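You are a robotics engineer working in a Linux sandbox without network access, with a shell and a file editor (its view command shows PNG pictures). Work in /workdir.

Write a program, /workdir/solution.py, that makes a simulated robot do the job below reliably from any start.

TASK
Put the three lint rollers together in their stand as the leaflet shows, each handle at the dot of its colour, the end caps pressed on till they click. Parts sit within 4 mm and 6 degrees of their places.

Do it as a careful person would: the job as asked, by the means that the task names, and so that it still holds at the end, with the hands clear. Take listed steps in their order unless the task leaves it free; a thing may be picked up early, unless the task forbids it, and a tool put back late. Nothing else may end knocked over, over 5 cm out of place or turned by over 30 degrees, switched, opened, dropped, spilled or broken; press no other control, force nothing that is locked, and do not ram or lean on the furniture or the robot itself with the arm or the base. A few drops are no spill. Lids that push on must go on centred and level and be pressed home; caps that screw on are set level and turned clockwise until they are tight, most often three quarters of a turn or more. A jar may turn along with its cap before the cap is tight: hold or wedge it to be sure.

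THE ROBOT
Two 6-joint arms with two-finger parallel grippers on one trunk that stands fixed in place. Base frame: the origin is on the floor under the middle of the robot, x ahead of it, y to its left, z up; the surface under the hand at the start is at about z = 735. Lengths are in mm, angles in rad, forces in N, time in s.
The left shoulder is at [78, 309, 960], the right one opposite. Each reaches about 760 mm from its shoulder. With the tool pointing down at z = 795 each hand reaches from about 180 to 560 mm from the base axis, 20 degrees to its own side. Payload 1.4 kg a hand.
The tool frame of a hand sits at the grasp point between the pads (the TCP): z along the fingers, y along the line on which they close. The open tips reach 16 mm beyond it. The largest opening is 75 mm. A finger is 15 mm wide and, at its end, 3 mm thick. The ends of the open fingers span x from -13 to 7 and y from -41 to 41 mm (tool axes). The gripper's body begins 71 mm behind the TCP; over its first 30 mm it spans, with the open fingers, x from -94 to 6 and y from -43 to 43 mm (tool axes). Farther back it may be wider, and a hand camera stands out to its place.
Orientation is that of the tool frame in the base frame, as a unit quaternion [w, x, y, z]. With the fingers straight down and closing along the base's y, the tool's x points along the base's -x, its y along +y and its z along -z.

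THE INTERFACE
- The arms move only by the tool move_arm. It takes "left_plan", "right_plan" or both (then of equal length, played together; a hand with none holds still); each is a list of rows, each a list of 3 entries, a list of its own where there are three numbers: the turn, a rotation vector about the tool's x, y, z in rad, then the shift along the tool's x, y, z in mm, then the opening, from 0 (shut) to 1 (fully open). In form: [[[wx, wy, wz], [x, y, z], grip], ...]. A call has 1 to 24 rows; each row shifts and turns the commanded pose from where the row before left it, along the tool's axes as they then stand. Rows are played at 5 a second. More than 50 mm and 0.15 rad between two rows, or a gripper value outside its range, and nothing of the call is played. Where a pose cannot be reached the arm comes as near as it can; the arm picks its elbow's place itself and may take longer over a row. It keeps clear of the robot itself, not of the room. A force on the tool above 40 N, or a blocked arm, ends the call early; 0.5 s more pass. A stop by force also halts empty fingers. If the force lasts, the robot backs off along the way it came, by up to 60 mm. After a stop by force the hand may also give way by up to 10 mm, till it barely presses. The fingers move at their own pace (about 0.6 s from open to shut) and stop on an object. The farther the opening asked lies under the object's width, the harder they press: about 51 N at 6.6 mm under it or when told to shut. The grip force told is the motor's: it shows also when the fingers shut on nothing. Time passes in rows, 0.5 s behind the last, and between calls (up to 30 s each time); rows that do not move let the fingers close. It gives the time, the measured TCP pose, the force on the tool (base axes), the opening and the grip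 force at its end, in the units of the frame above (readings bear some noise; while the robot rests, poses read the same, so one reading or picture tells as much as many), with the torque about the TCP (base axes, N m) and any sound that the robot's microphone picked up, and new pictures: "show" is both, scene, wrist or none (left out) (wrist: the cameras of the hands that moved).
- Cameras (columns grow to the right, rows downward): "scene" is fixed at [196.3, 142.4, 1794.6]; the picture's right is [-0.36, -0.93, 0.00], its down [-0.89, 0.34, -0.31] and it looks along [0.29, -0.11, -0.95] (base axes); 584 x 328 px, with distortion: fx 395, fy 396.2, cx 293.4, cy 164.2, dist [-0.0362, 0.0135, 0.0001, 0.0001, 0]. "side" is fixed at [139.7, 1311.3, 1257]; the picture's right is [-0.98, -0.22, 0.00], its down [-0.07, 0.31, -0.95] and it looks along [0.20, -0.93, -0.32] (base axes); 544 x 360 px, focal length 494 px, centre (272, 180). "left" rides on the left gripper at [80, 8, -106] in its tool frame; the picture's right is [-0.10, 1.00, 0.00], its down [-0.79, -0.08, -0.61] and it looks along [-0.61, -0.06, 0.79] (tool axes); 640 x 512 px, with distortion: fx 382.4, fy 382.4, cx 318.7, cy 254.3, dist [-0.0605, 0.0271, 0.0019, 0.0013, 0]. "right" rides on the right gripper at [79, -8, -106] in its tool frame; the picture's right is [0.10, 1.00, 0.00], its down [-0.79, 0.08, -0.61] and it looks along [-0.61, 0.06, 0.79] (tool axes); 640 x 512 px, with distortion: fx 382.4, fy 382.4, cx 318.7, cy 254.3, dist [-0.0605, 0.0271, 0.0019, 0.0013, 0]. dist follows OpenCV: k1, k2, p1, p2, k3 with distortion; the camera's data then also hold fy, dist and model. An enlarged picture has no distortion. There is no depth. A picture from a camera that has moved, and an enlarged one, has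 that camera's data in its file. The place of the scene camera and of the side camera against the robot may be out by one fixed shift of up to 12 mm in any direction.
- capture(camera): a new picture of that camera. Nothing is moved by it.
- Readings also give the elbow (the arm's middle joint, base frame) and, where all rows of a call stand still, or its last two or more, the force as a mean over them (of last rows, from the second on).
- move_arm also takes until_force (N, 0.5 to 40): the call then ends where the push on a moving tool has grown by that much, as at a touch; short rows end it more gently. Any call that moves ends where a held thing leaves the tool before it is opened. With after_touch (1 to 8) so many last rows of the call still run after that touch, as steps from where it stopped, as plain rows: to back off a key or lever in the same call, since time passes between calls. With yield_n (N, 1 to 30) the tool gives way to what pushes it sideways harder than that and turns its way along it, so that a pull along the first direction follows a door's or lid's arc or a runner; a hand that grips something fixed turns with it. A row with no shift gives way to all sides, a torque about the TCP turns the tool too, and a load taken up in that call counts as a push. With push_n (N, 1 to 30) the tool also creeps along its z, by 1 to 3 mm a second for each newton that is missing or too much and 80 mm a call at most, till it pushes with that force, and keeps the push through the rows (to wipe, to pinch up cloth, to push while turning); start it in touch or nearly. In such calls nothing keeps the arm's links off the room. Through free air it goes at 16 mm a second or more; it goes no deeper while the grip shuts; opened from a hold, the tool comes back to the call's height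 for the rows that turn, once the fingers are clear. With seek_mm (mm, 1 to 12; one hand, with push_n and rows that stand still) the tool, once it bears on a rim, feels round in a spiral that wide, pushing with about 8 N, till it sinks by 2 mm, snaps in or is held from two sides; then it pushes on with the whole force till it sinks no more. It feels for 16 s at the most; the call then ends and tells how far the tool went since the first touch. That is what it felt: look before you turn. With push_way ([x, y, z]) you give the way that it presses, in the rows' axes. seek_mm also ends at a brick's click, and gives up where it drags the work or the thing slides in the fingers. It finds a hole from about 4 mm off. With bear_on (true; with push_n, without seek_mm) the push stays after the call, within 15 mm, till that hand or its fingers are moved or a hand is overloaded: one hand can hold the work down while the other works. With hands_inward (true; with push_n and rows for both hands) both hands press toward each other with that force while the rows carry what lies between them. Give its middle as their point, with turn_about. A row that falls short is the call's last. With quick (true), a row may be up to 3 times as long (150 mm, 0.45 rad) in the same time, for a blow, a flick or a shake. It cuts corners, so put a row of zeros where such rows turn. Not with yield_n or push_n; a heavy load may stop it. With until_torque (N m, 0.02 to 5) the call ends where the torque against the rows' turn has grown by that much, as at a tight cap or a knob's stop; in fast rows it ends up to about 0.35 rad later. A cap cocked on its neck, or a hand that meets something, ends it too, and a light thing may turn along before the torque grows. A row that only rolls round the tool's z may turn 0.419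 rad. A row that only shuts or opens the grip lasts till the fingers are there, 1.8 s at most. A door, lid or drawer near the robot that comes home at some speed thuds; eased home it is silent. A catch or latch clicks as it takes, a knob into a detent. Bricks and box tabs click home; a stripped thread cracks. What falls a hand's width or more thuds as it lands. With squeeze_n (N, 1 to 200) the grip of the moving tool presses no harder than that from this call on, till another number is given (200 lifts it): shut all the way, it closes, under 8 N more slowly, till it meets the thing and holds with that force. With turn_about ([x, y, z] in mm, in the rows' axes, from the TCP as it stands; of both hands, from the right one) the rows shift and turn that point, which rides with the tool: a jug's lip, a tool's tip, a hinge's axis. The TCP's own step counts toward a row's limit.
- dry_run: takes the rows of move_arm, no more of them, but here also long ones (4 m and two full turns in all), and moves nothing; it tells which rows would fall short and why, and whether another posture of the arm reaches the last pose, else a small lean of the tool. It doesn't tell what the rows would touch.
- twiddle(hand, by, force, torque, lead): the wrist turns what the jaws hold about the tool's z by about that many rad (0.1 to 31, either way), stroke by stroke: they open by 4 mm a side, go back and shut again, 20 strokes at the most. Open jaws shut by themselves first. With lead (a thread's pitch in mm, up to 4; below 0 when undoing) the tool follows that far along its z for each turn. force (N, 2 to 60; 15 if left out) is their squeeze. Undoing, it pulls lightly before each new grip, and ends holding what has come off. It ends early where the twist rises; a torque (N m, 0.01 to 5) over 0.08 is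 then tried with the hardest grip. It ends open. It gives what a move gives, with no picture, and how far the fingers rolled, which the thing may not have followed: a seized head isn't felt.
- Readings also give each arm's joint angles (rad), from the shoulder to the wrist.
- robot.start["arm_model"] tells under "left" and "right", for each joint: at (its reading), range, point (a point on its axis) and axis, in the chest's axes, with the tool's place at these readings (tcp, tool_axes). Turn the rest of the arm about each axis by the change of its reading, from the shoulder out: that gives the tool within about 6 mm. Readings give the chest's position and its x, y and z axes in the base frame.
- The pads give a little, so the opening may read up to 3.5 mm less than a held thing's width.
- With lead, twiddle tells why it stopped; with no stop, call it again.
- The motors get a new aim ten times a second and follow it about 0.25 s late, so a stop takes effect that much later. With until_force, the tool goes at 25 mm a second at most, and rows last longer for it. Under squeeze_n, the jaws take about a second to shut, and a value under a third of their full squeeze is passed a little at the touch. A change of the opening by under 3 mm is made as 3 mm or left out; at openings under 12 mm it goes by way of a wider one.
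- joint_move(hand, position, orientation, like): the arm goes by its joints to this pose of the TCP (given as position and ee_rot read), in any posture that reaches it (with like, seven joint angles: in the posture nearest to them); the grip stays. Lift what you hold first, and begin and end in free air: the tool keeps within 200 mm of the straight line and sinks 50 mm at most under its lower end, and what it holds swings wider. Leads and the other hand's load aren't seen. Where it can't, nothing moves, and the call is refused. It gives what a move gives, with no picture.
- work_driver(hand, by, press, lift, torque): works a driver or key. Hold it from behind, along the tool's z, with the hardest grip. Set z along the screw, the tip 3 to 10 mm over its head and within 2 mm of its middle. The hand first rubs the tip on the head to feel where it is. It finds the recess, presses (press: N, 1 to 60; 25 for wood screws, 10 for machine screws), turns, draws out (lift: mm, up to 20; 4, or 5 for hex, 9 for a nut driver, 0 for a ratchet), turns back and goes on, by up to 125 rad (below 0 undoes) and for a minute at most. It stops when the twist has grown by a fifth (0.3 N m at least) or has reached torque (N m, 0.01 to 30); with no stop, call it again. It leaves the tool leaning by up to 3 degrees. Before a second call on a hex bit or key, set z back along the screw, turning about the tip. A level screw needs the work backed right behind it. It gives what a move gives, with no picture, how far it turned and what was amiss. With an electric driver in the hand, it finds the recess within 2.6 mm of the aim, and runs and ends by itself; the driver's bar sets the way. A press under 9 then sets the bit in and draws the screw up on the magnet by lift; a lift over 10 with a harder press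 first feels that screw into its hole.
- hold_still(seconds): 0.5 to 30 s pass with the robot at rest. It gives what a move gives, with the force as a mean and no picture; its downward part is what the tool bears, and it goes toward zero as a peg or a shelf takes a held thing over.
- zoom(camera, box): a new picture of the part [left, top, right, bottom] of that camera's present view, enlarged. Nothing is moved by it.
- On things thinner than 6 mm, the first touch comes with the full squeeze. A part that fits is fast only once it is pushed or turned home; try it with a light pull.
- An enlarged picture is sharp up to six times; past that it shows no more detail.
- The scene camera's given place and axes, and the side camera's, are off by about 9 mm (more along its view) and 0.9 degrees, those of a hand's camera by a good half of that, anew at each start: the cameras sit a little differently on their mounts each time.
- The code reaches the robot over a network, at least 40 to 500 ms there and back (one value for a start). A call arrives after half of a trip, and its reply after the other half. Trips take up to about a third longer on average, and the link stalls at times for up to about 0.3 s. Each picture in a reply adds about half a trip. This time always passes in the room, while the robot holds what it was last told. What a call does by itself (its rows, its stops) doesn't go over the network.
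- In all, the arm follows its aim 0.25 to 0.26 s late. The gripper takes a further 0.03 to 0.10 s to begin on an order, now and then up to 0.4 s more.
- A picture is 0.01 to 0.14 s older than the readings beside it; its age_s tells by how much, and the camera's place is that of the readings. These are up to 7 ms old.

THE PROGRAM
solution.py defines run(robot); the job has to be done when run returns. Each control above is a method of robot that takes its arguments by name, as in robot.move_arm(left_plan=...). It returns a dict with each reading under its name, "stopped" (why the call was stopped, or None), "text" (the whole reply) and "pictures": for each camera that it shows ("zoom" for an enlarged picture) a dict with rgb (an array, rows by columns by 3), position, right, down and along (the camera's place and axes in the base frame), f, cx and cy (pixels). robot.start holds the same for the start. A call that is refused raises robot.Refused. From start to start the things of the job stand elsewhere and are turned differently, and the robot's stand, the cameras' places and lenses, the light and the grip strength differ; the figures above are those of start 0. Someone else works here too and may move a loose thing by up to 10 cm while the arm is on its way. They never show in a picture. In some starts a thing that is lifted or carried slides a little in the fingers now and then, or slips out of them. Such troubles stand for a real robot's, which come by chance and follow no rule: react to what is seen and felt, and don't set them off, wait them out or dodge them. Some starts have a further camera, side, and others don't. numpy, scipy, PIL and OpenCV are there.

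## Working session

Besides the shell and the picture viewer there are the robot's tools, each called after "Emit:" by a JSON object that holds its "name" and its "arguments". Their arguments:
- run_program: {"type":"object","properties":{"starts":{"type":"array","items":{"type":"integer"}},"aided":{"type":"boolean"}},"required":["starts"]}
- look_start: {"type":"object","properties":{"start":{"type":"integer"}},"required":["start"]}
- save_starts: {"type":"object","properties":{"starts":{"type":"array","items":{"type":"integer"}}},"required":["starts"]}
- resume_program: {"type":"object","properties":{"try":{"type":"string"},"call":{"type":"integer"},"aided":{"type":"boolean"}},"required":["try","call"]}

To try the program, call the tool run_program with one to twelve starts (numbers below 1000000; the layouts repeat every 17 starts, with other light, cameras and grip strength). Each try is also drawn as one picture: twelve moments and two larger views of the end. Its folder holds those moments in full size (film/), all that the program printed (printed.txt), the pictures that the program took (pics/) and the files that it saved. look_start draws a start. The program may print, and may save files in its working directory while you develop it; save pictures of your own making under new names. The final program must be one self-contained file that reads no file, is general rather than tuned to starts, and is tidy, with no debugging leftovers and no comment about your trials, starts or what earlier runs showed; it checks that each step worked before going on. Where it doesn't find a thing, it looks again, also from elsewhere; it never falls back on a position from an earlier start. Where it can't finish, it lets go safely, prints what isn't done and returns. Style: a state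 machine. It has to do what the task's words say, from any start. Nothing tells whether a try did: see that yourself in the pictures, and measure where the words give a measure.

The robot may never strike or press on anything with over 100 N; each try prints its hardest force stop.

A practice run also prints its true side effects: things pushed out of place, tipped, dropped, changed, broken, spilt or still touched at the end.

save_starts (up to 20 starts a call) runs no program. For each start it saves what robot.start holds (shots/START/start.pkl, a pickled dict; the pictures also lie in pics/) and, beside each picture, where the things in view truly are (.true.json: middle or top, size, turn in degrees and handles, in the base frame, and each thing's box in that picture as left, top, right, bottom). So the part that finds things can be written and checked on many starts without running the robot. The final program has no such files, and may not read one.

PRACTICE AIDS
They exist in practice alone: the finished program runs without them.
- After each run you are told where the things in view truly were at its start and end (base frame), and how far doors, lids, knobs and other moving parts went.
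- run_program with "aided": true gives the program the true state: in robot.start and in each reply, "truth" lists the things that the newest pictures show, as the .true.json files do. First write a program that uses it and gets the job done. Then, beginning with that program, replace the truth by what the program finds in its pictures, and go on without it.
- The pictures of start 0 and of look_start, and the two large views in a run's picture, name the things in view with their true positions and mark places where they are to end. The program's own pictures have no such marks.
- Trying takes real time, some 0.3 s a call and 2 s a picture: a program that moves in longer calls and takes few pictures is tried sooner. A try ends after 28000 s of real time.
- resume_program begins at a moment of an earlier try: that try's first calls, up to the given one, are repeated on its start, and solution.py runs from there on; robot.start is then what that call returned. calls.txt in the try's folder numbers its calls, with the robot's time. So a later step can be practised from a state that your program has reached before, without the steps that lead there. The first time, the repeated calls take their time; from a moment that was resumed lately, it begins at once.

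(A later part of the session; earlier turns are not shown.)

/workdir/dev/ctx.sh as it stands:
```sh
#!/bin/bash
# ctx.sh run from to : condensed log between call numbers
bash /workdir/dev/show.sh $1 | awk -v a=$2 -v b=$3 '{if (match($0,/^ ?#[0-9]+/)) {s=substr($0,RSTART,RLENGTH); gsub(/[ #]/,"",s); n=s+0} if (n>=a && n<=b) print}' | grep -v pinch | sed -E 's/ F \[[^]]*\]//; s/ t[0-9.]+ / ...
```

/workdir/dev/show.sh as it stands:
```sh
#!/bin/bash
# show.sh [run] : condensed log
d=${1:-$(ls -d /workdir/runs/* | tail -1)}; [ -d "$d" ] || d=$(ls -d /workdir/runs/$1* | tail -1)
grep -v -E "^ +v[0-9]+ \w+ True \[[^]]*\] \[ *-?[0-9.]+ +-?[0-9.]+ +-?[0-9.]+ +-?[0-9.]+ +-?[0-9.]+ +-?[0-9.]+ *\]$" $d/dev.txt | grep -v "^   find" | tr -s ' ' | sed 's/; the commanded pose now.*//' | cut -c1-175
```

```bash
cd /workdir; bash dev/ctx.sh 041_start45 0 330 150 | grep -v "^ v0 " | grep -v -E "INSERT|SEAT|CHECK|sits|settle True" | head -130; grep -m14 "find" runs/041_start45/dev.txt
```

```text
#0 SURVEY l [299. 147. 969.] p1 o 75.00 g 0.10 
#21 CHOOSE l [ 179. 563. 1005.] p15 o 75.00 g 0.10 
#21 SEARCH l [ 179. 563. 1005.] p15 o 75.00 g 0.10 
#29 CHOOSE r [ 247. -191. 982.] p11 o 75.00 g 0.00 
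 plan handle0 [357. 491. 744.] 39.60 left pitch 30 yaw -2 cpu 0.08
#31 CALIBRATE handle0 l [ 183. 565. 1003.] p15 o 75.00 g 0.00 
 v35 cap2 True [0 0.00 u0.03 s0] [34 0.77 u0.44 s26] [-12.1 22.1 -0.3 0.1 -0.1 4.3]
#39 CHOOSE handle0 l [284. 186. 950.] p19 o 75.00 g 0.00 
 plan handle0 [355. 477. 744.] 35.57 left pitch 22 yaw -2 cpu 0.08
#39 FETCH handle0 l [284. 186. 950.] p19 o 75.00 g 0.00 
#70 RAISE_HANDLE handle0 l [427. 472. 753.] p21 o 7.80 g 2.30 | in hand [21.1 -0.1 1. ] a112 tilt 90.2 true [ 5.9 -8.1 -0.1]
!!!! TROUBLE the handle has slipped out of the fingers
#72 RECOVER handle0 l [395. 472. 848.] p10 o 0.00 g 40.30 | in hand [20.3 0.1 22.2] a40 tilt 50.0 true [ 28.4 2.6 -50.4]
#73 SURVEY handle0 l [405. 473. 896.] p10 o 0.00 g 40.50 
#92 CHOOSE handle0 l [ 182. 558. 1002.] p12 o 0.00 g 40.40 
#92 SEARCH handle0 l [ 182. 558. 1002.] p12 o 0.00 g 40.40 
#95 CHOOSE handle0 l [251. 305. 962.] p21 o 0.00 g 40.80 
 plan handle0 [352. 488. 744.] 32.08 left pitch 22 yaw -8 cpu 0.08
#95 FETCH handle0 l [251. 305. 962.] p21 o 0.00 g 40.80 
#118 RAISE_HANDLE handle0 l [426. 477. 754.] p22 o 7.80 g 2.50 | in hand [22.4 -0.1 2.1] a112 tilt 90.2 true [ 6.5 -9.7 -0. ]
#121 STAND_HANDLE handle0 l [306. 491. 918.] p40 o 6.70 g 57.10 | in hand [19.5 0. 23.8] a40 tilt 0.5 true [ 3.8 -8. -1.8]
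#123 watch l [306. 492. 919.] p40 o 6.70 g 57.10 | in hand [19.1 0.3 25.4] a47 tilt 6.8 true [ 7.5 -9.8 -2.3]
#125 watch l [294. 493. 916.] p46 o 6.70 g 57.00 | in hand [18.9 0.3 25.6] a47 tilt 0.7 true [ 8.1 -9.3 -2.5]
#125 RELEASE handle0 l [294. 493. 916.] p46 o 6.70 g 57.00 | in hand [18.9 0.3 25.6] a47 tilt 0.7 true [ 8.1 -9.3 -2.5]
#126 watch l [295. 495. 908.] p47 o 6.70 g 57.00 | in hand [18.9 0.3 25.6] a47 tilt 0.7 true [ 8.2 -9.8 -1.6]
#129 CHOOSE handle0 l [244. 498. 941.] p47 o 23.80 g 0.10 
 plan handle0 [301. 491. 820.] 45.58 left pitch 15 yaw 23 cpu 1.14
#129 FETCH handle0 l [244. 498. 941.] p47 o 23.80 g 0.10 
#138 LIFT handle0 l [299. 489. 874.] p15 o 6.80 g 56.90 | in hand [-2.8 0. -0.7] a15 tilt 0.2 true [ 8.7 -7.2 -0.1]
#140 BRING handle0 l [299. 488. 908.] p15 o 6.80 g 57.40 | in hand [-2.7 0.1 -1.4] a15 tilt 0.2 true [ 8.8 -6.6 -1. ]
#151 watch l [394. 248. 925.] p15 o 6.80 g 57.10 | in hand [-3.1 0.1 -1.4] a15 tilt 0.2 off [ 5.8 -0.8] h52.6 true [ 6.5 -7.8 0.3]
#152 watch l [393. 248. 908.] p13 o 6.80 g 56.80 | in hand [-3.1 0.1 -1.4] a15 tilt 2.9 off [-1.6 0.5] h35.2 true [ 6.9 -7.4 1.8]
#153 watch l [387. 249. 880.] p15 o 6.80 g 57.30 | in hand [-3.1 0.1 -1.4] a15 tilt 0.4 off [-0.2 0. ] h6.9 true [ 6.2 -7.9 1. ]
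#158 CHOOSE handle0 l [311. 199. 991.] p20 o 23.90 g 0.10 
#158 SEARCH handle1 l [311. 199. 991.] p20 o 23.90 g 0.10 
#161 CHOOSE handle1 l [275. 120. 956.] p19 o 23.90 g 0.00 
 plan handle1 [ 428. -324. 744.] 43.37 right pitch -10 yaw -70 cpu 0.10
#163 CALIBRATE handle1 r [ 187. -561. 1004.] p15 o 75.00 g 0.20 
 v171 cap2 False [0 0.00 u0.04 s0] [10 0.27 u0.04 s17] [19.7 -5.7 -0.1 0. 0. 0.9]
#171 CHOOSE handle1 r [349. 85. 952.] p19 o 75.00 g 0.10 
 plan handle1 [ 429. -323. 744.] 42.85 right pitch -10 yaw -70 cpu 0.11
#171 FETCH handle1 r [349. 85. 952.] p19 o 75.00 g 0.10 
 v174 handle1 False [58 0.30 u0.08 s1] [51 0.26 u0.16 s10] [ 1.7 0.7 5.5 -0. -0.3 0.2]
!!!! TROUBLE a handle is not where it was
#174 RECOVER handle1 r [ 368. -315. 891.] p20 o 28.30 g 0.00 
#175 SURVEY handle1 r [ 352. -314. 938.] p21 o 28.30 g 0.20 
#194 CHOOSE handle1 r [ 178. -561. 1001.] p15 o 28.30 g 0.00 
#194 SEARCH handle1 r [ 178. -561. 1001.] p15 o 28.30 g 0.00 
#197 CHOOSE handle1 l [249. 306. 961.] p20 o 23.90 g 0.10 
#197 SEARCH handle2 l [249. 306. 961.] p20 o 23.90 g 0.10 
#210 CHOOSE handle2 l [249. 305. 961.] p20 o 23.90 g 0.00 
 plan handle2 [352. 355. 744.] 31.01 left pitch 22 yaw 2 [348. -36. 744.] cpu 1.11
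#210 FETCH handle2 l [249. 305. 961.] p20 o 23.90 g 0.00 
#223 LIFT handle2 l [404. 355. 754.] p21 o 6.50 g 56.90 | in hand [-0.4 -0. 11.3] a111 tilt 90.1 true [ 6.3 -7.4 -0. ]
#225 SET_DOWN handle2 l [404. 355. 788.] p22 o 6.50 g 56.80 | in hand [-0. 0.1 10.6] a112 tilt 90.0 true [ 7. -8. -1.5]
!!!! TROUBLE no free way for the left arm
#226 RECOVER handle2 l [404. 355. 788.] p22 o 6.50 g 57.00 | in hand [-0. 0.1 10.6] a112 tilt 90.0 true [ 6.8 -8.2 -1. ]
#227 SURVEY handle2 l [405. 356. 813.] p22 o 6.50 g 57.20 | in hand [-0. 0.1 10.6] a112 tilt 89.6 true [ 6.9 -8.3 -1.4]
!!!! TROUBLE no free way for the left arm
#228 RECOVER handle2 l [404. 356. 812.] p22 o 6.50 g 56.80 | in hand [-0. 0.1 10.6] a112 tilt 89.9 true [ 7. -8.2 -1.5]
#229 SURVEY handle2 l [405. 356. 837.] p22 o 6.50 g 57.10 | in hand [-0. 0.1 10.6] a112 tilt 89.4 true [ 7.1 -7.8 -1.5]
#248 CHOOSE handle2 l [ 177. 561. 1000.] p13 o 6.50 g 56.80 | in hand [-0. 0.1 10.6] a112 tilt 99.3 true [ 8.8 -3.1 -1. ]
#248 SEARCH handle2 l [ 177. 561. 1000.] p13 o 6.50 g 56.80 | in hand [-0. 0.1 10.6] a112 tilt 99.3 true [ 8.8 -3.1 -1. ]
#251 CHOOSE handle2 r [ 249. -194. 980.] p11 o 28.30 g 0.10 
#251 PUT_BACK handle2 l [ 177. 562. 1002.] p13 o 6.50 g 57.00 | in hand [-0. 0.1 10.6] a112 tilt 98.7 true [ 8.6 -4.2 -2.4]
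#251 SET_DOWN handle2 l [ 177. 562. 1002.] p13 o 6.50 g 57.00 | in hand [-0. 0.1 10.6] a112 tilt 98.7 true [ 8.6 -4.2 -2.4]
 v255 handle2 None [24 0.28 u0.06 s3] [61 0.69 u0.23 s2] [-0.1 22.5 -0.1 9.1 -0. -0.3]
#255 RELEASE handle2 l [433. -33. 796.] p11 o 6.80 g 56.80 | in hand [-0. 0.1 10.6] a112 tilt 100.5 true [ 3.8 -10.4 9.6]
#256 watch l [430. -35. 777.] p11 o 6.80 g 57.00 | in hand [-0. 0.1 10.6] a112 tilt 101.0 true [ 9. -9.5 18. ]
 v259 handle2 False [40 0.30 u0.09 s11] [28 0.23 u0.07 s18] [-1.6 0.8 11.1 -0.2 -7.4 -0.1]
!!!! TROUBLE the handle is not where it was put
#259 RECOVER handle2 l [422. -30. 838.] p11 o 23.90 g 0.10 
#261 SURVEY handle2 l [414. -26. 886.] p11 o 27.90 g 0.00 
#282 CHOOSE handle2 l [176. 557. 999.] p12 o 27.90 g 0.10 
#282 SEARCH handle2 l [176. 557. 999.] p12 o 27.90 g 0.10 
#285 CHOOSE handle2 l [249. 305. 960.] p20 o 27.90 g 0.10 
 plan handle1 [884. 578. 820.] -inf None cpu 0.15
!!!! TROUBLE there is no way to take a handle
#285 RECOVER handle1 l [249. 305. 960.] p20 o 27.90 g 0.10 
#286 SURVEY handle1 l [ 240. 319. 1004.] p20 o 27.90 g 0.00 
#305 CHOOSE handle1 l [179. 559. 998.] p12 o 27.90 g 0.10 
#305 SEARCH handle1 l [179. 559. 998.] p12 o 27.90 g 0.10 
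#308 CHOOSE handle1 l [251. 307. 960.] p20 o 27.90 g 0.00 
 plan handle1 [884. 578. 820.] -inf None cpu 0.16
!!!! TROUBLE there is no way to take a handle
#308 RECOVER handle1 l [251. 307. 960.] p20 o 27.90 g 0.00 
#309 SURVEY handle1 l [ 241. 321. 1003.] p20 o 27.90 g 0.00 
#328 CHOOSE handle1 l [179. 557. 997.] p12 o 27.90 g 0.00 
#328 SEARCH handle1 l [179. 557. 997.] p12 o 27.90 g 0.00 
   find stand0 False [ 0.  0. 23.] [0.33 0.32 0.31 0.31 0.3 ]
   find leaflet0 True [552. 284. 866.] [1.   1.   1.   0.68 0.66]
   find handle0 True [363. 484. 744.] [0.9  0.7  0.43 0.38 0.36]
   find handle1 False [ 0.  0. 85.] [0.69 0.45 0.44 0.36 0.35]
   find handle2 False [ 0.  0. 85.] [0.7  0.51 0.36 0.35 0.3 ]
   find spool0 True [219. 241. 774.] [1.   1.   0.44 0.43 0.39]
   find spool1 False [ 0.  0. 40.] [1.   0.42 0.42 0.39 0.32]
   find spool2 False [ 0.  0. 40.] [1.   0.48 0.42 0.4  0.33]
   find refill0 True [ 474. -120.  773.] [0.93 0.9  0.5  0.41 0.4 ]
   find refill1 True [227. 166. 773.] [0.92 0.5  0.42 0.41 0.  ]
   find refill2 False [ 0.  0. 38.] [0.5  0.41 0.41 0.   0.  ]
   find cap0 True [295. 144. 741.] [0.94 0.86 0.67 0.52 0.  ]
   find cap1 True [305.  67. 741.] [0.95 0.86 0.67 0.52 0.  ]
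   find cap2 True [254. 119. 742.] [0.95 0.67 0.53 0.   0.  ]
```

View /workdir/runs/041_start45/film.png

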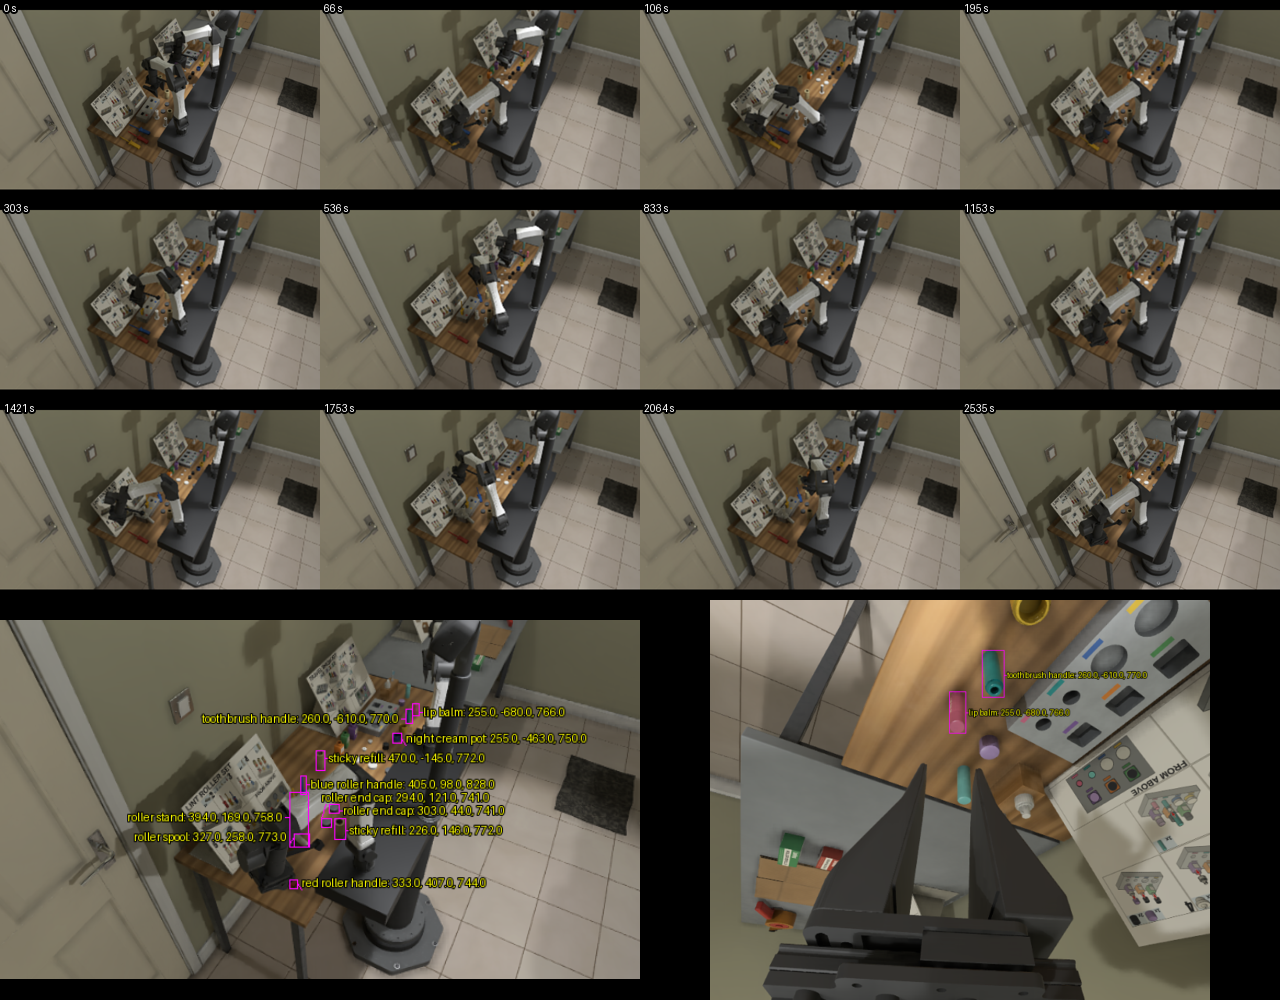

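```bash
cd /workdir; ls; wc -l src/*.py dev/*.py; ls runs | tail -20
```

```text
dev
pics
runs
shots
solution.py
src
start0
tmp
    95 src/a_head.py
   201 src/b_shapes.py
   179 src/c_vision.py
   233 src/d_model.py
   377 src/e_rig.py
   186 src/f_plan.py
   483 src/g_job.py
    44 dev/base0.py
     6 dev/build.py
   163 dev/calfit.py
    30 dev/dims.py
     8 dev/fake.py
   206 dev/ffit.py
    13 dev/guard.py
    28 dev/k0.py
   178 dev/kfit.py
    45 dev/kin0.py
     2 dev/lib.py
   156 dev/log.py
    14 dev/lst.py
    16 dev/m1.py
    15 dev/mont.py
     7 dev/off.py
    53 dev/plans.py
    22 dev/replay.py
     7 dev/show.py
    13 dev/slides.py
    18 dev/stat.py
     6 dev/sub.py
    25 dev/tools.py
    64 dev/vis0.py
    15 dev/x1.py
    12 dev/x10.py
    22 dev/x11.py
    20 dev/x12.py
     4 dev/x13.py
    38 dev/x2.py
    34 dev/x3.py
    19 dev/x4.py
    17 dev/x5.py
     9 dev/x6.py
    13 dev/x7.py
    10 dev/x8.py
    35 dev/x9.py
  3141 total
040_start0
040_start20
040_start21
040_start23
040_start25
040_start26
040_start27
040_start29
041_start0
041_start20
041_start29
041_start30
041_start31
041_start32
041_start33
041_start35
041_start36
041_start39
041_start41
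041_start45
```

```bash
cd /workdir; cat src/a_head.py src/b_shapes.py src/c_vision.py
```

```text
"""Puts three lint rollers together in their stand: handles, spools, refills, end caps.

Every part is found and followed by fitting its known shape to the edges in the pictures.
One Kalman filter holds the places of the parts and the errors of the arms and cameras.
Lengths are in mm; poses are 4 x 4 matrices; a twist is (shift, rotation vector).
"""
import collections
import contextlib
import functools
import itertools
import re

import cv2
import numpy as np
from scipy.linalg import block_diag, eigvalsh
from scipy.spatial import ConvexHull
from scipy.spatial.transform import Rotation

TABLE = 735.0
AREA = ((160, 830), (-340, 660))
OPEN = 75.0
STEPS = ("handle", "spool", "refill", "cap")
UP = np.array([0.0, 0.0, 1.0])
DOWN = np.diag([-1.0, 1.0, -1.0])
DEG = np.pi / 180
RNG = np.random.default_rng(0)


# ---------------------------------------------------------------- geometry

def rot(vector):
    return cv2.Rodrigues(np.asarray(vector, float))[0]


def rotvec(matrix):
    return Rotation.from_matrix(matrix).as_rotvec()


def pose(R=np.eye(3), p=(0, 0, 0)):
    T = np.eye(4)
    T[:3, :3], T[:3, 3] = R, p
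    return T


def shift(x=0.0, y=0.0, z=0.0):
    return pose(p=(x, y, z))


def twist(d):
    return pose(rot(d[3:]), d[:3])


def untwist(T):
    return np.r_[T[:3, 3], rotvec(T[:3, :3])]


def inv(T):
    return pose(T[:3, :3].T, -T[:3, :3].T @ T[:3, 3])


def apply(T, X):
    return np.asarray(X, float) @ T[:3, :3].T + T[:3, 3]


def adjoint(T):
    R = T[:3, :3]
    return np.block([[R, np.cross(T[:3, 3], R.T).T], [np.zeros((3, 3)), R]])


def unit(v):
    return v / (np.linalg.norm(v, axis=-1, keepdims=True) + 1e-12)


def angle_between(a, b):
    return np.arccos(np.clip(unit(a) @ unit(b), -1, 1))


def turn_onto(a, b):
    """The shortest rotation that takes direction a to direction b."""
    return rot(unit(np.cross(a, b)) * angle_between(a, b))


def heading(v):
    return np.arctan2(v[1], v[0])


def tool_axes(yaw, pitch):
    """Jaws closing level; the fingers lean from straight down by pitch toward the heading yaw."""
    return rot(yaw * UP) @ rot([0, -pitch, 0]) @ DOWN


def spread(mm, degrees):
    """Covariance of a twist from its standard deviations."""
    return np.diag(np.r_[np.broadcast_to(mm, 3), np.broadcast_to(degrees, 3) * DEG] ** 2)


# ---------------------------------------------------------------- shapes

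class Solid:
    """A convex piece."""

    def __init__(self, points):
        hull = ConvexHull(points)
        self.points = np.asarray(points, float)[hull.vertices]
        self.planes = hull.equations[np.unique(hull.equations.round(4), axis=0, return_index=True)[1]]
        self.centre = self.points.mean(0)
        self.radius = np.linalg.norm(self.points - self.centre, axis=1).max()

    def gap(self, X):
        """How near the nearest of these points is, up to 50 mm."""
        X = X[((X - self.centre) ** 2).sum(1) < (self.radius + 50) ** 2]
        return (X @ self.planes[:, :3].T + self.planes[:, 3]).max(1).min(initial=50)

    def hides(self, X, eye, margin):
        """Which points the piece, grown by margin, hides from the eye."""
        hidden = np.zeros(len(X), bool)
        near = np.linalg.norm(np.cross(unit(X - eye), self.centre - eye), axis=1) < self.radius + abs(margin)
        if near.any():
            a = X[near] @ self.planes[:, :3].T + self.planes[:, 3] - margin
            b = self.planes[:, :3] @ eye + self.planes[:, 3] - margin
            t = a / (a - b + 1e-12)
            enter = np.where(a > 0, t, 0).max(1)
            leave = np.where(b > 0, t, 1).min(1)
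            hidden[near] = (enter < leave) & ~((a > 0) & (b > 0)).any(1)
        return hidden

    def outline(self, eye, step):
        """Points and directions along the silhouette."""
        rays = (self.points - eye) @ turn_onto(UP, self.centre - eye + 1e-3)
        flat = (1000 * rays[:, :2] / np.maximum(rays[:, 2:], 1)).astype(np.float32)
        corners = self.points[cv2.convexHull(flat, returnPoints=False)[:, 0]]
        return polyline(np.vstack([corners, corners[:1]]), step)


class Shape:
    """Convex pieces, and further edges (rims, marks) that lie on them."""

    def __init__(self, solids, marks=(), step=2.5):
        self.solids = [Solid(points) for points in solids]
        self.marks, self.steps = list(marks), np.broadcast_to(step, len(solids))
        self.points = np.vstack([solid.points for solid in self.solids])
        self.centre = (self.points.min(0) + self.points.max(0)) / 2
        self.radius = np.linalg.norm(self.points - self.centre, axis=1).max()

    def cloud(self):
        """Points spread over the surface."""
        gap = np.clip(self.steps[0], 5, 10)
        clouds = []
        for solid in self.solids:
            spans = zip(solid.points.min(0), solid.points.max(0))
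            grid = box(*(np.linspace(low, high, 2 + int((high - low) / gap)) for low, high in spans))
            depth = grid @ solid.planes[:, :3].T + solid.planes[:, 3]
            near = np.abs(depth.max(1)) < gap / 2
            clouds.append((grid - solid.planes[depth.argmax(1), :3] * depth.max(1)[:, None])[near])
        return np.vstack(clouds)

    def edges(self, eye):
        lines = [solid.outline(eye, step) for solid, step in zip(self.solids, self.steps)] + self.marks
        X, D = (np.vstack(column) for column in zip(*lines))
        seen = ~self.hides(X, eye, -0.15)
        return X[seen], D[seen]

    def hides(self, X, eye, margin):
        return np.any([solid.hides(X, eye, margin) for solid in self.solids], 0)

    def gap(self, X, T):
        """How near the nearest of these points is to the shape at the pose T, up to 50 mm."""
        X = X[((X - apply(T, self.centre)) ** 2).sum(1) < (self.radius + 50) ** 2]
        X = apply(inv(T), X)
        return min(solid.gap(X) for solid in self.solids)


def polyline(corners, step):
    corners = np.asarray(corners, float)
    legs = np.diff(corners, axis=0)
    run = np.r_[0, np.cumsum(np.linalg.norm(legs, axis=1))]
    count = max(2, int(run[-1] / step))
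    at = (np.arange(count) + 0.5) * run[-1] / count
    leg = np.searchsorted(run, at) - 1
    return corners[leg] + unit(legs[leg]) * (at - run[leg])[:, None], unit(legs[leg])


def circle(radius, z, count=40, x=0.0, y=0.0):
    a = np.arange(count) * 2 * np.pi / count
    return np.column_stack([x + radius * np.cos(a), y + radius * np.sin(a), np.full(count, float(z))])


def rim(radius, z, count=24, x=0.0, y=0.0):
    """A level ring, run the same way round as an outline; a hole's has a negative radius and runs the other way."""
    return circle(abs(radius), z, count, x, y), np.cross(circle(np.sign(radius), 0, count), UP)


def lathe(*profile):
    return np.vstack([circle(radius, z) for radius, z in profile])


def box(x, y, z):
    return np.array(list(itertools.product(x, y, z)), float)


def rounded_box(half_x, half_y, low, high, radius):
    ball = np.vstack([circle(radius * np.cos(a), radius * np.sin(a), 16) for a in np.linspace(-1, 1, 9) * np.pi / 2])
    core = box((radius - half_x, half_x - radius), (radius - half_y, half_y - radius), (low + radius, high - radius))
    return (core[:, None] + ball).reshape(-1, 3)


def rectangle(x, y, z, half_x, half_y, gap, step):
    """The four sides of a level rectangle, less a gap at each corner; a hole's has a negative half_x."""
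    corners = np.array([(1, 1, 0), (1, -1, 0), (-1, -1, 0), (-1, 1, 0), (1, 1, 0)]) * (half_x, half_y, 0) + (x, y, z)
    return [polyline([a + gap * unit(b - a), b - gap * unit(b - a)], step) for a, b in zip(corners, corners[1:])]


# Each part's frame lies in the middle of its underside as it stands in the finished roller.
STAND_TOP, SOCKET_XS, SOCKET_Y, DOT_Y = 46.0, (-72.0, 0.0, 72.0), 8.0, -24.7
HANDLE_LENGTH, COLLAR_TOP = 170.0, 82.0
SPOOL_HEIGHT, FLANGE_TOP, REFILL_HEIGHT, CAP_HEIGHT = 79.0, 3.0, 75.0, 13.0


def stand_shape():
    marks = rectangle(0, 0, STAND_TOP, 110, 42.1, 1, 8)
    for x in SOCKET_XS:
        marks += rectangle(x, SOCKET_Y, STAND_TOP, -13.7, 9.7, 3, 3) + [rim(7.8, STAND_TOP, 20, x, DOT_Y)]
    return Shape([box((-110, 110), (-42.1, 42.1), (0, STAND_TOP))], marks, 12)


def handle_shape():
    tip = lathe((2, HANDLE_LENGTH - 4), (4, HANDLE_LENGTH - 0.8), (3.2, HANDLE_LENGTH))
    return Shape([rounded_box(12.8, 9, 0, 80.5, 5), rounded_box(18, 9, 75.5, 81.8, 2.9),
                  lathe((4, 81), (4, HANDLE_LENGTH - 0.8)), tip], step=(2.5, 2.5, 2.5, 0.7))


def spool_shape():
    return Shape([lathe((18.9, 0), (18.9, 2.6)), lathe((11.5, 1.6), (11.5, SPOOL_HEIGHT - 1.2), (10.3, SPOOL_HEIGHT))],
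                 [rim(-4.5, SPOOL_HEIGHT, 16)])


def refill_shape():
    return Shape([lathe((18.7, 0), (19, 0.3), (19, REFILL_HEIGHT - 0.3), (18.7, REFILL_HEIGHT))],
                 [rim(18.7, REFILL_HEIGHT, 32), rim(-12.3, REFILL_HEIGHT)])


def cap_shape():
    return Shape([lathe((17.55, 0), (17.85, 0.3), (17.85, CAP_HEIGHT - 0.3), (17.55, CAP_HEIGHT))],
                 [rim(17.55, CAP_HEIGHT, 32), rim(-4.5, 0)])


def leaflet_shape():
    return Shape([np.vstack([box((-75, -71), (-210, 210), [0]), box((73, 77), (-210, 210), [263])])], step=12)


SHAPES = {"stand": stand_shape(), "leaflet": leaflet_shape(), "handle": handle_shape(), "spool": spool_shape(),
          "refill": refill_shape(), "cap": cap_shape()}
ROUND = ("spool", "refill", "cap")
# The front of the slab that carries the arms, and their bases.
TRUNK = Shape([box((20, 160), (-440, 440), (795, 857))] + [lathe((52, 857), (52, 1030)) + (60, y, 0) for y in (-300, 300)], step=10)

# How each kind may rest on the table, the usual way first: its tilt, its roll, and the turns at which it is searched for.
RESTS = {"stand": [(0, 0, range(0, 360, 6))], "leaflet": [(0, 0, range(-6, 7, 3))],
         "handle": [(90, 90, range(0, 360, 8)), (0, 0, range(0, 180, 15)), (86.2, 0, range(0, 360, 8))],
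         "spool": [(0, 0, [0]), (95.6, 0, range(0, 360, 12))], "refill": [(0, 0, [0]), (90, 0, range(0, 180, 12))],
         "cap": [(0, 0, [0]), (180, 0, [0]), (90, 0, range(0, 360, 20))]}
SEARCH_DOUBT = {"stand": (3, 3), "leaflet": (8, 2), "handle": (3, 3), "spool": (3, 0), "refill": (3, 0), "cap": (3, 0)}
SWATCHES = {"stand": box(SOCKET_XS, [DOT_Y], [STAND_TOP]), "handle": box([0], [0], (25, 40, 55))}


def resting(shape, R, spot):
    """The pose of a shape on the table with the axes R and its middle over this spot."""
    return pose(R, [*(spot - (R @ shape.centre)[:2]), TABLE - (shape.points @ R[2]).min()])


@functools.lru_cache(None)
def hand_shape(opening, whole=True):
    """Both fingers with their slides, and for the whole hand the rack, wrist and camera, in the tool frame."""
    solids = []
    for s in (-1, 1):
        def section(z, far, thick):
            return box((far, 6), s * (opening / 2 + np.array([0, thick])), [z])
        solids += [np.vstack([section(16, -5, 3), section(-10, -28.5, 7.8)]),
                   np.vstack([section(-10, -28.5, 7.8), section(-33, -50, 19)]),
                   np.vstack([section(-33, -50, 19), section(-46, -94, 27), section(-54, -94, 27)])]
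    if whole:
        solids += [box((-94, 6), (-43, 43), (-101, -54)), box((-94, 6), (-50, 50), (-260, -101)),
                   box((6, 104), (-26, 26), (-132, -98))]
    return Shape(solids)


def finger_edges(opening):
    """The edges of the open fingers that the hand's own camera sees against the background."""
    lines = []
    for s in (-1, 1):
        for corners, step in (([(-30.3, 0.8, -12), (-7.8, -0.1, 13)], 2.4), ([(5.7, 0.3, 16), (5.7, 1.1, 16)], 0.2),
                              ([(6, 3.3, 14), (6, 5.8, 0), (6, 7.1, -8), (6, 9.6, -16), (6, 13.1, -24)], 2.0)):
            X, D = polyline((np.array(corners) + (0, opening / 2, 0)) * (1, s, 1), step)
            lines.append((X, s * D))
    return tuple(np.vstack(column) for column in zip(*lines))

# ---------------------------------------------------------------- pictures

class View:
    """A picture with its lens. Points are given in the camera's frame."""

    def __init__(self, picture):
        self.rgb = picture["rgb"]
        self.size = np.array(self.rgb.shape[1::-1])
        self.f = np.array([picture["f"], picture.get("fy", picture["f"])], float)
        self.centre = np.array([picture["cx"], picture["cy"]], float)
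        self.dist = np.array(picture.get("dist", np.zeros(5)), float)
        self.smooth = cv2.GaussianBlur(self.rgb.astype(np.float32), (0, 0), 0.8)
        self.known = {}

    def pixels(self, X):
        x, y = np.moveaxis(np.clip(X[..., :2] / np.maximum(X[..., 2:], 1), -1.5, 1.5), -1, 0)
        k1, k2, p1, p2, k3 = self.dist
        r = x * x + y * y
        bent = [x * k + 2 * p1 * x * y + p2 * (r + 2 * x * x), y * k + p1 * (r + 2 * y * y) + 2 * p2 * x * y]
        return np.stack(bent, -1) * self.f + self.centre

    def shows(self, u, margin=4):
        return ((u > margin) & (u < self.size - 1 - margin)).all(-1)

    def colours(self, u):
        return sample(self.smooth, u)

    def project(self, T, X, D):
        """Pixels and normals of edge points at pose T, and how the pixels move with a twist of T."""
        u = self.pixels(apply(T, X))
        along = unit(self.pixels(apply(T, X + 0.1 * D)) - u)
        steps = np.diag([1e-2] * 3 + [1e-4] * 3)
        J = np.stack([(self.pixels(apply(T @ twist(d), X)) - u) / d.sum() for d in steps], -1)
        return u, along[:, ::-1] * (1, -1), J

    def find_edges(self, u, normal, reach):
        """Offsets along the normals to the likeliest edges within reach, and weights for their contrast."""
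        half = int(2 * reach + 2)
        d = np.arange(-half, half + 1.0)
        line = u[:, None] + normal[:, None] * np.r_[-half - 1, d, half + 1][:, None]
        across = 1.5 * normal[:, None, ::-1] * (1, -1)
        colour = sum(self.colours(line + k * across) for k in (-1, 0, 1)) / 3
        change, mean = (colour[:, 2:] - colour[:, :-2]) / 2, colour.mean(1, keepdims=True) + 1
        change -= 0.6 * unit(mean) * (change * unit(mean)).sum(-1, keepdims=True)    # shadows count for less
        slope = np.linalg.norm(change, axis=-1) * 28 / np.sqrt(mean.sum(-1) + 50)
        peak = np.zeros(slope.shape, bool)
        peak[:, 1:-1] = (slope[:, 1:-1] >= slope[:, :-2]) & (slope[:, 1:-1] > slope[:, 2:])
        merit = peak * np.minimum(slope, 10 + 0.2 * slope) * np.exp(-0.5 * (d / reach) ** 2)
        k = np.clip(merit.argmax(1), 1, 2 * half - 1)
        a, b, c = (slope[np.arange(len(k)), k + i] for i in (-1, 0, 1))
        offset = d[k] + np.clip(0.5 * (a - c) / np.minimum(a - 2 * b + c, -1e-6), -0.5, 0.5)
        return offset, np.clip((b - 1.5) / 3, 0, 1) * (merit.max(1) > 0)

    def remember(self, key, function, *arguments):
            self.known[key] = function(self, *arguments)

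    def field(self, blur):
        return self.remember(blur, edge_field, blur)


def sample(image, u):
    grid = u.reshape(len(u), -1, 2).astype(np.float32)
    values = cv2.remap(image, grid, None, cv2.INTER_LINEAR, borderMode=cv2.BORDER_REPLICATE)
    return values.reshape(u.shape[:-1] + image.shape[2:])


def edge_field(view, blur):
    """The direction of the edges as (cos, sin) of twice its angle, with a length that saturates at one."""
    total = view.smooth.sum(-1, keepdims=True)
    image = np.dstack([400 * view.smooth / (total + 30), 0.3 * total])
    gx, gy = cv2.Sobel(image, -1, 1, 0) / 8, cv2.Sobel(image, -1, 0, 1) / 8
    field = np.dstack([(gx * gx - gy * gy).sum(-1), 2 * (gx * gy).sum(-1)])
    strength = (gx * gx + gy * gy).sum(-1, keepdims=True)
    return cv2.GaussianBlur(field / (strength + 36), (0, 0), blur)


def double_angle(normal):
    return np.column_stack([normal[:, 0] ** 2 - normal[:, 1] ** 2, 2 * normal[:, 0] * normal[:, 1]])


class Fit:
    """A pose in the camera's frame as the edges give it, starting from a guess with a covariance.

    share: how many of the expected edge points were found; support: the same for those that fix the
    least certain direction; surprise: the squared distance from the guess, in standard deviations.
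    """

    def __init__(self, view, edges, guess, cov):
        self.view, self.edges, self.guess, self.cov = view, edges, guess, cov + spread(0.1, 0.15)
        self.T, self.count, self.share, self.support, self.surprise = guess, 0, 0.0, 0.0, 0.0
        X, D = edges(guess)
        self.expected = len(X)
        if len(X) < 12:
            return
        u, normal, J = view.project(guess, X, D)
        doubt = np.sqrt(np.einsum("nij,jk,nik->n", J, cov, J).mean())
        starts = self.search(u, normal, J, doubt) if doubt > 2.5 else [np.zeros(6)]
        results = [self.refine(guess @ twist(start), 4.0 if doubt > 1.5 else 2.5) for start in starts]
        self.T, self.count, self.share, self.support, self.surprise, self.info, self.slope = max(
            results, key=lambda result: result[2] + 0.3 * result[3] - 0.004 * result[4])

    @property
    def good(self):
        return bool(self.share > 0.6 and self.support > 0.2 and self.count >= 20 and self.surprise < 30)

    def search(self, u, normal, J, doubt):
        """A few distinct twists at which the edges of the picture run like those of the shape."""
        keep = RNG.permutation(len(u))[:100]
        u, J, wanted = u[keep], J[keep], double_angle(normal[keep])
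        root = np.linalg.cholesky(self.cov)
        moves = (J @ root).reshape(-1, 6).T

        def merit(z, blur):
            found = sample(self.view.field(blur), u + (z @ moves).reshape(len(z), -1, 2))
            return (found * wanted).sum(-1).mean(1) * blur - 0.004 * (z * z).sum(1)

        z = 1.4 * RNG.standard_normal((int(np.clip(30 * doubt ** 2, 500, 24000)), 6))
        z = z[np.argsort(-merit(z, 3))[:40]]
        for size, blur in ((4, 3), (2.5, 3), (2, 1.5), (1, 1.5)):
            tries = z[:, None] + RNG.standard_normal((len(z), 30, 6)) * min(size / doubt, 0.7)
            merits = merit(tries.reshape(-1, 6), blur).reshape(len(z), -1)
            z = tries[np.arange(len(z)), merits.argmax(1)][np.argsort(-merits.max(1))]
        chosen = []
        for candidate in z:
            if len(chosen) < 3 and all(((candidate - other) @ moves).std() > 3 for other in chosen):
                chosen.append(candidate)
        return [root @ candidate for candidate in chosen]

    def refine(self, T, reach):
        """Draws the shape onto the nearest edges. A seventh unknown is how much fatter it looks than it is."""
        prior = block_diag(np.linalg.inv(self.cov), 1 / 0.35 ** 2)
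        for reach in (reach, reach, 2.0, 1.5, 1.3, 1.3):
            X, D = self.edges(T)
            if len(X) < 12:
                return T, 0, 0.0, 0.0, 0.0, None, None
            u, normal, J = self.view.project(T, X, D)
            offset, contrast = self.view.find_edges(u, normal, reach)
            A = np.column_stack([np.einsum("ni,nij->nj", normal, J), np.ones(len(X))])
            moved, step = np.r_[untwist(inv(self.guess) @ T), 0], np.zeros(7)
            worth = min(0.5, 30 / len(X)) / 0.35 ** 2    # neighbouring points share their errors
            for _ in range(5):
                weight = worth * contrast / (1 + ((offset - A @ step) / (0.6 * reach)) ** 2) ** 2
                info = A.T @ (A * weight[:, None])
                step = np.linalg.solve(info + prior, A.T @ (weight * offset) - prior @ moved)
            T = T @ twist(step[:6])
        rest = offset - A @ step
        found = (np.abs(rest) < 1.0) & (contrast > 0.3)
        support = eigvalsh(worth * A[found].T @ A[found] + prior, worth * A.T @ A + prior)[0]
        moved = untwist(inv(self.guess) @ T)
        info = info[:6, :6] - np.outer(info[6, :6], info[6, :6]) / (info + prior)[6, 6]
        return T, found.sum(), found.mean(), support, moved @ prior[:6, :6] @ moved, info, A[:, :6].T @ (weight * rest)


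def sweep(view, eye, shape, tilt, roll, turns, count=8):
    """Poses on the table at which the shape's edges run like those in the picture, the likeliest first."""
    (near, far), (right, left) = AREA
    grid = box(np.arange(-60, 60, 3), np.arange(-60, 60, 3), [0])
    field, found = view.field(3), []
    for x, y, turn in itertools.product(np.arange(near + 60, far + 60, 120), np.arange(right + 60, left + 60, 120), turns):
        placed = resting(shape, rot(turn * DEG * UP) @ rot([0, tilt * DEG, 0]) @ rot(roll * DEG * UP), (x, y))
        T = inv(eye) @ placed
        if T[2, 3] < 50 or not view.shows(view.pixels(T[:3, 3]), -90 * view.f[0] / T[2, 3]):
            continue
        X, D = shape.edges(inv(T)[:3, 3])
        keep = np.linspace(0, len(X) - 1, 64).astype(int)
        u, normal, J = view.project(T, X[keep], D[keep])
        moves = (grid @ placed[:3, :3] @ J[..., :3].reshape(-1, 3).T).reshape(len(grid), -1, 2)
        merit = sample(field, u + moves).reshape(len(grid), -1) @ double_angle(normal).ravel()
        peaks = np.flatnonzero(merit == cv2.dilate(merit.reshape(40, 40), np.ones((9, 9))).ravel())
        found += [(merit[k], shift(*grid[k]) @ placed) for k in peaks[np.argsort(-merit[peaks])[:4]]]
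    chosen = []
    for _, T in sorted(found, key=lambda entry: -entry[0]):
        if len(chosen) < count and all(np.linalg.norm(T[:3, 3] - other[:3, 3]) > 15 for other in chosen):
            chosen.append(T)
    return chosen
```

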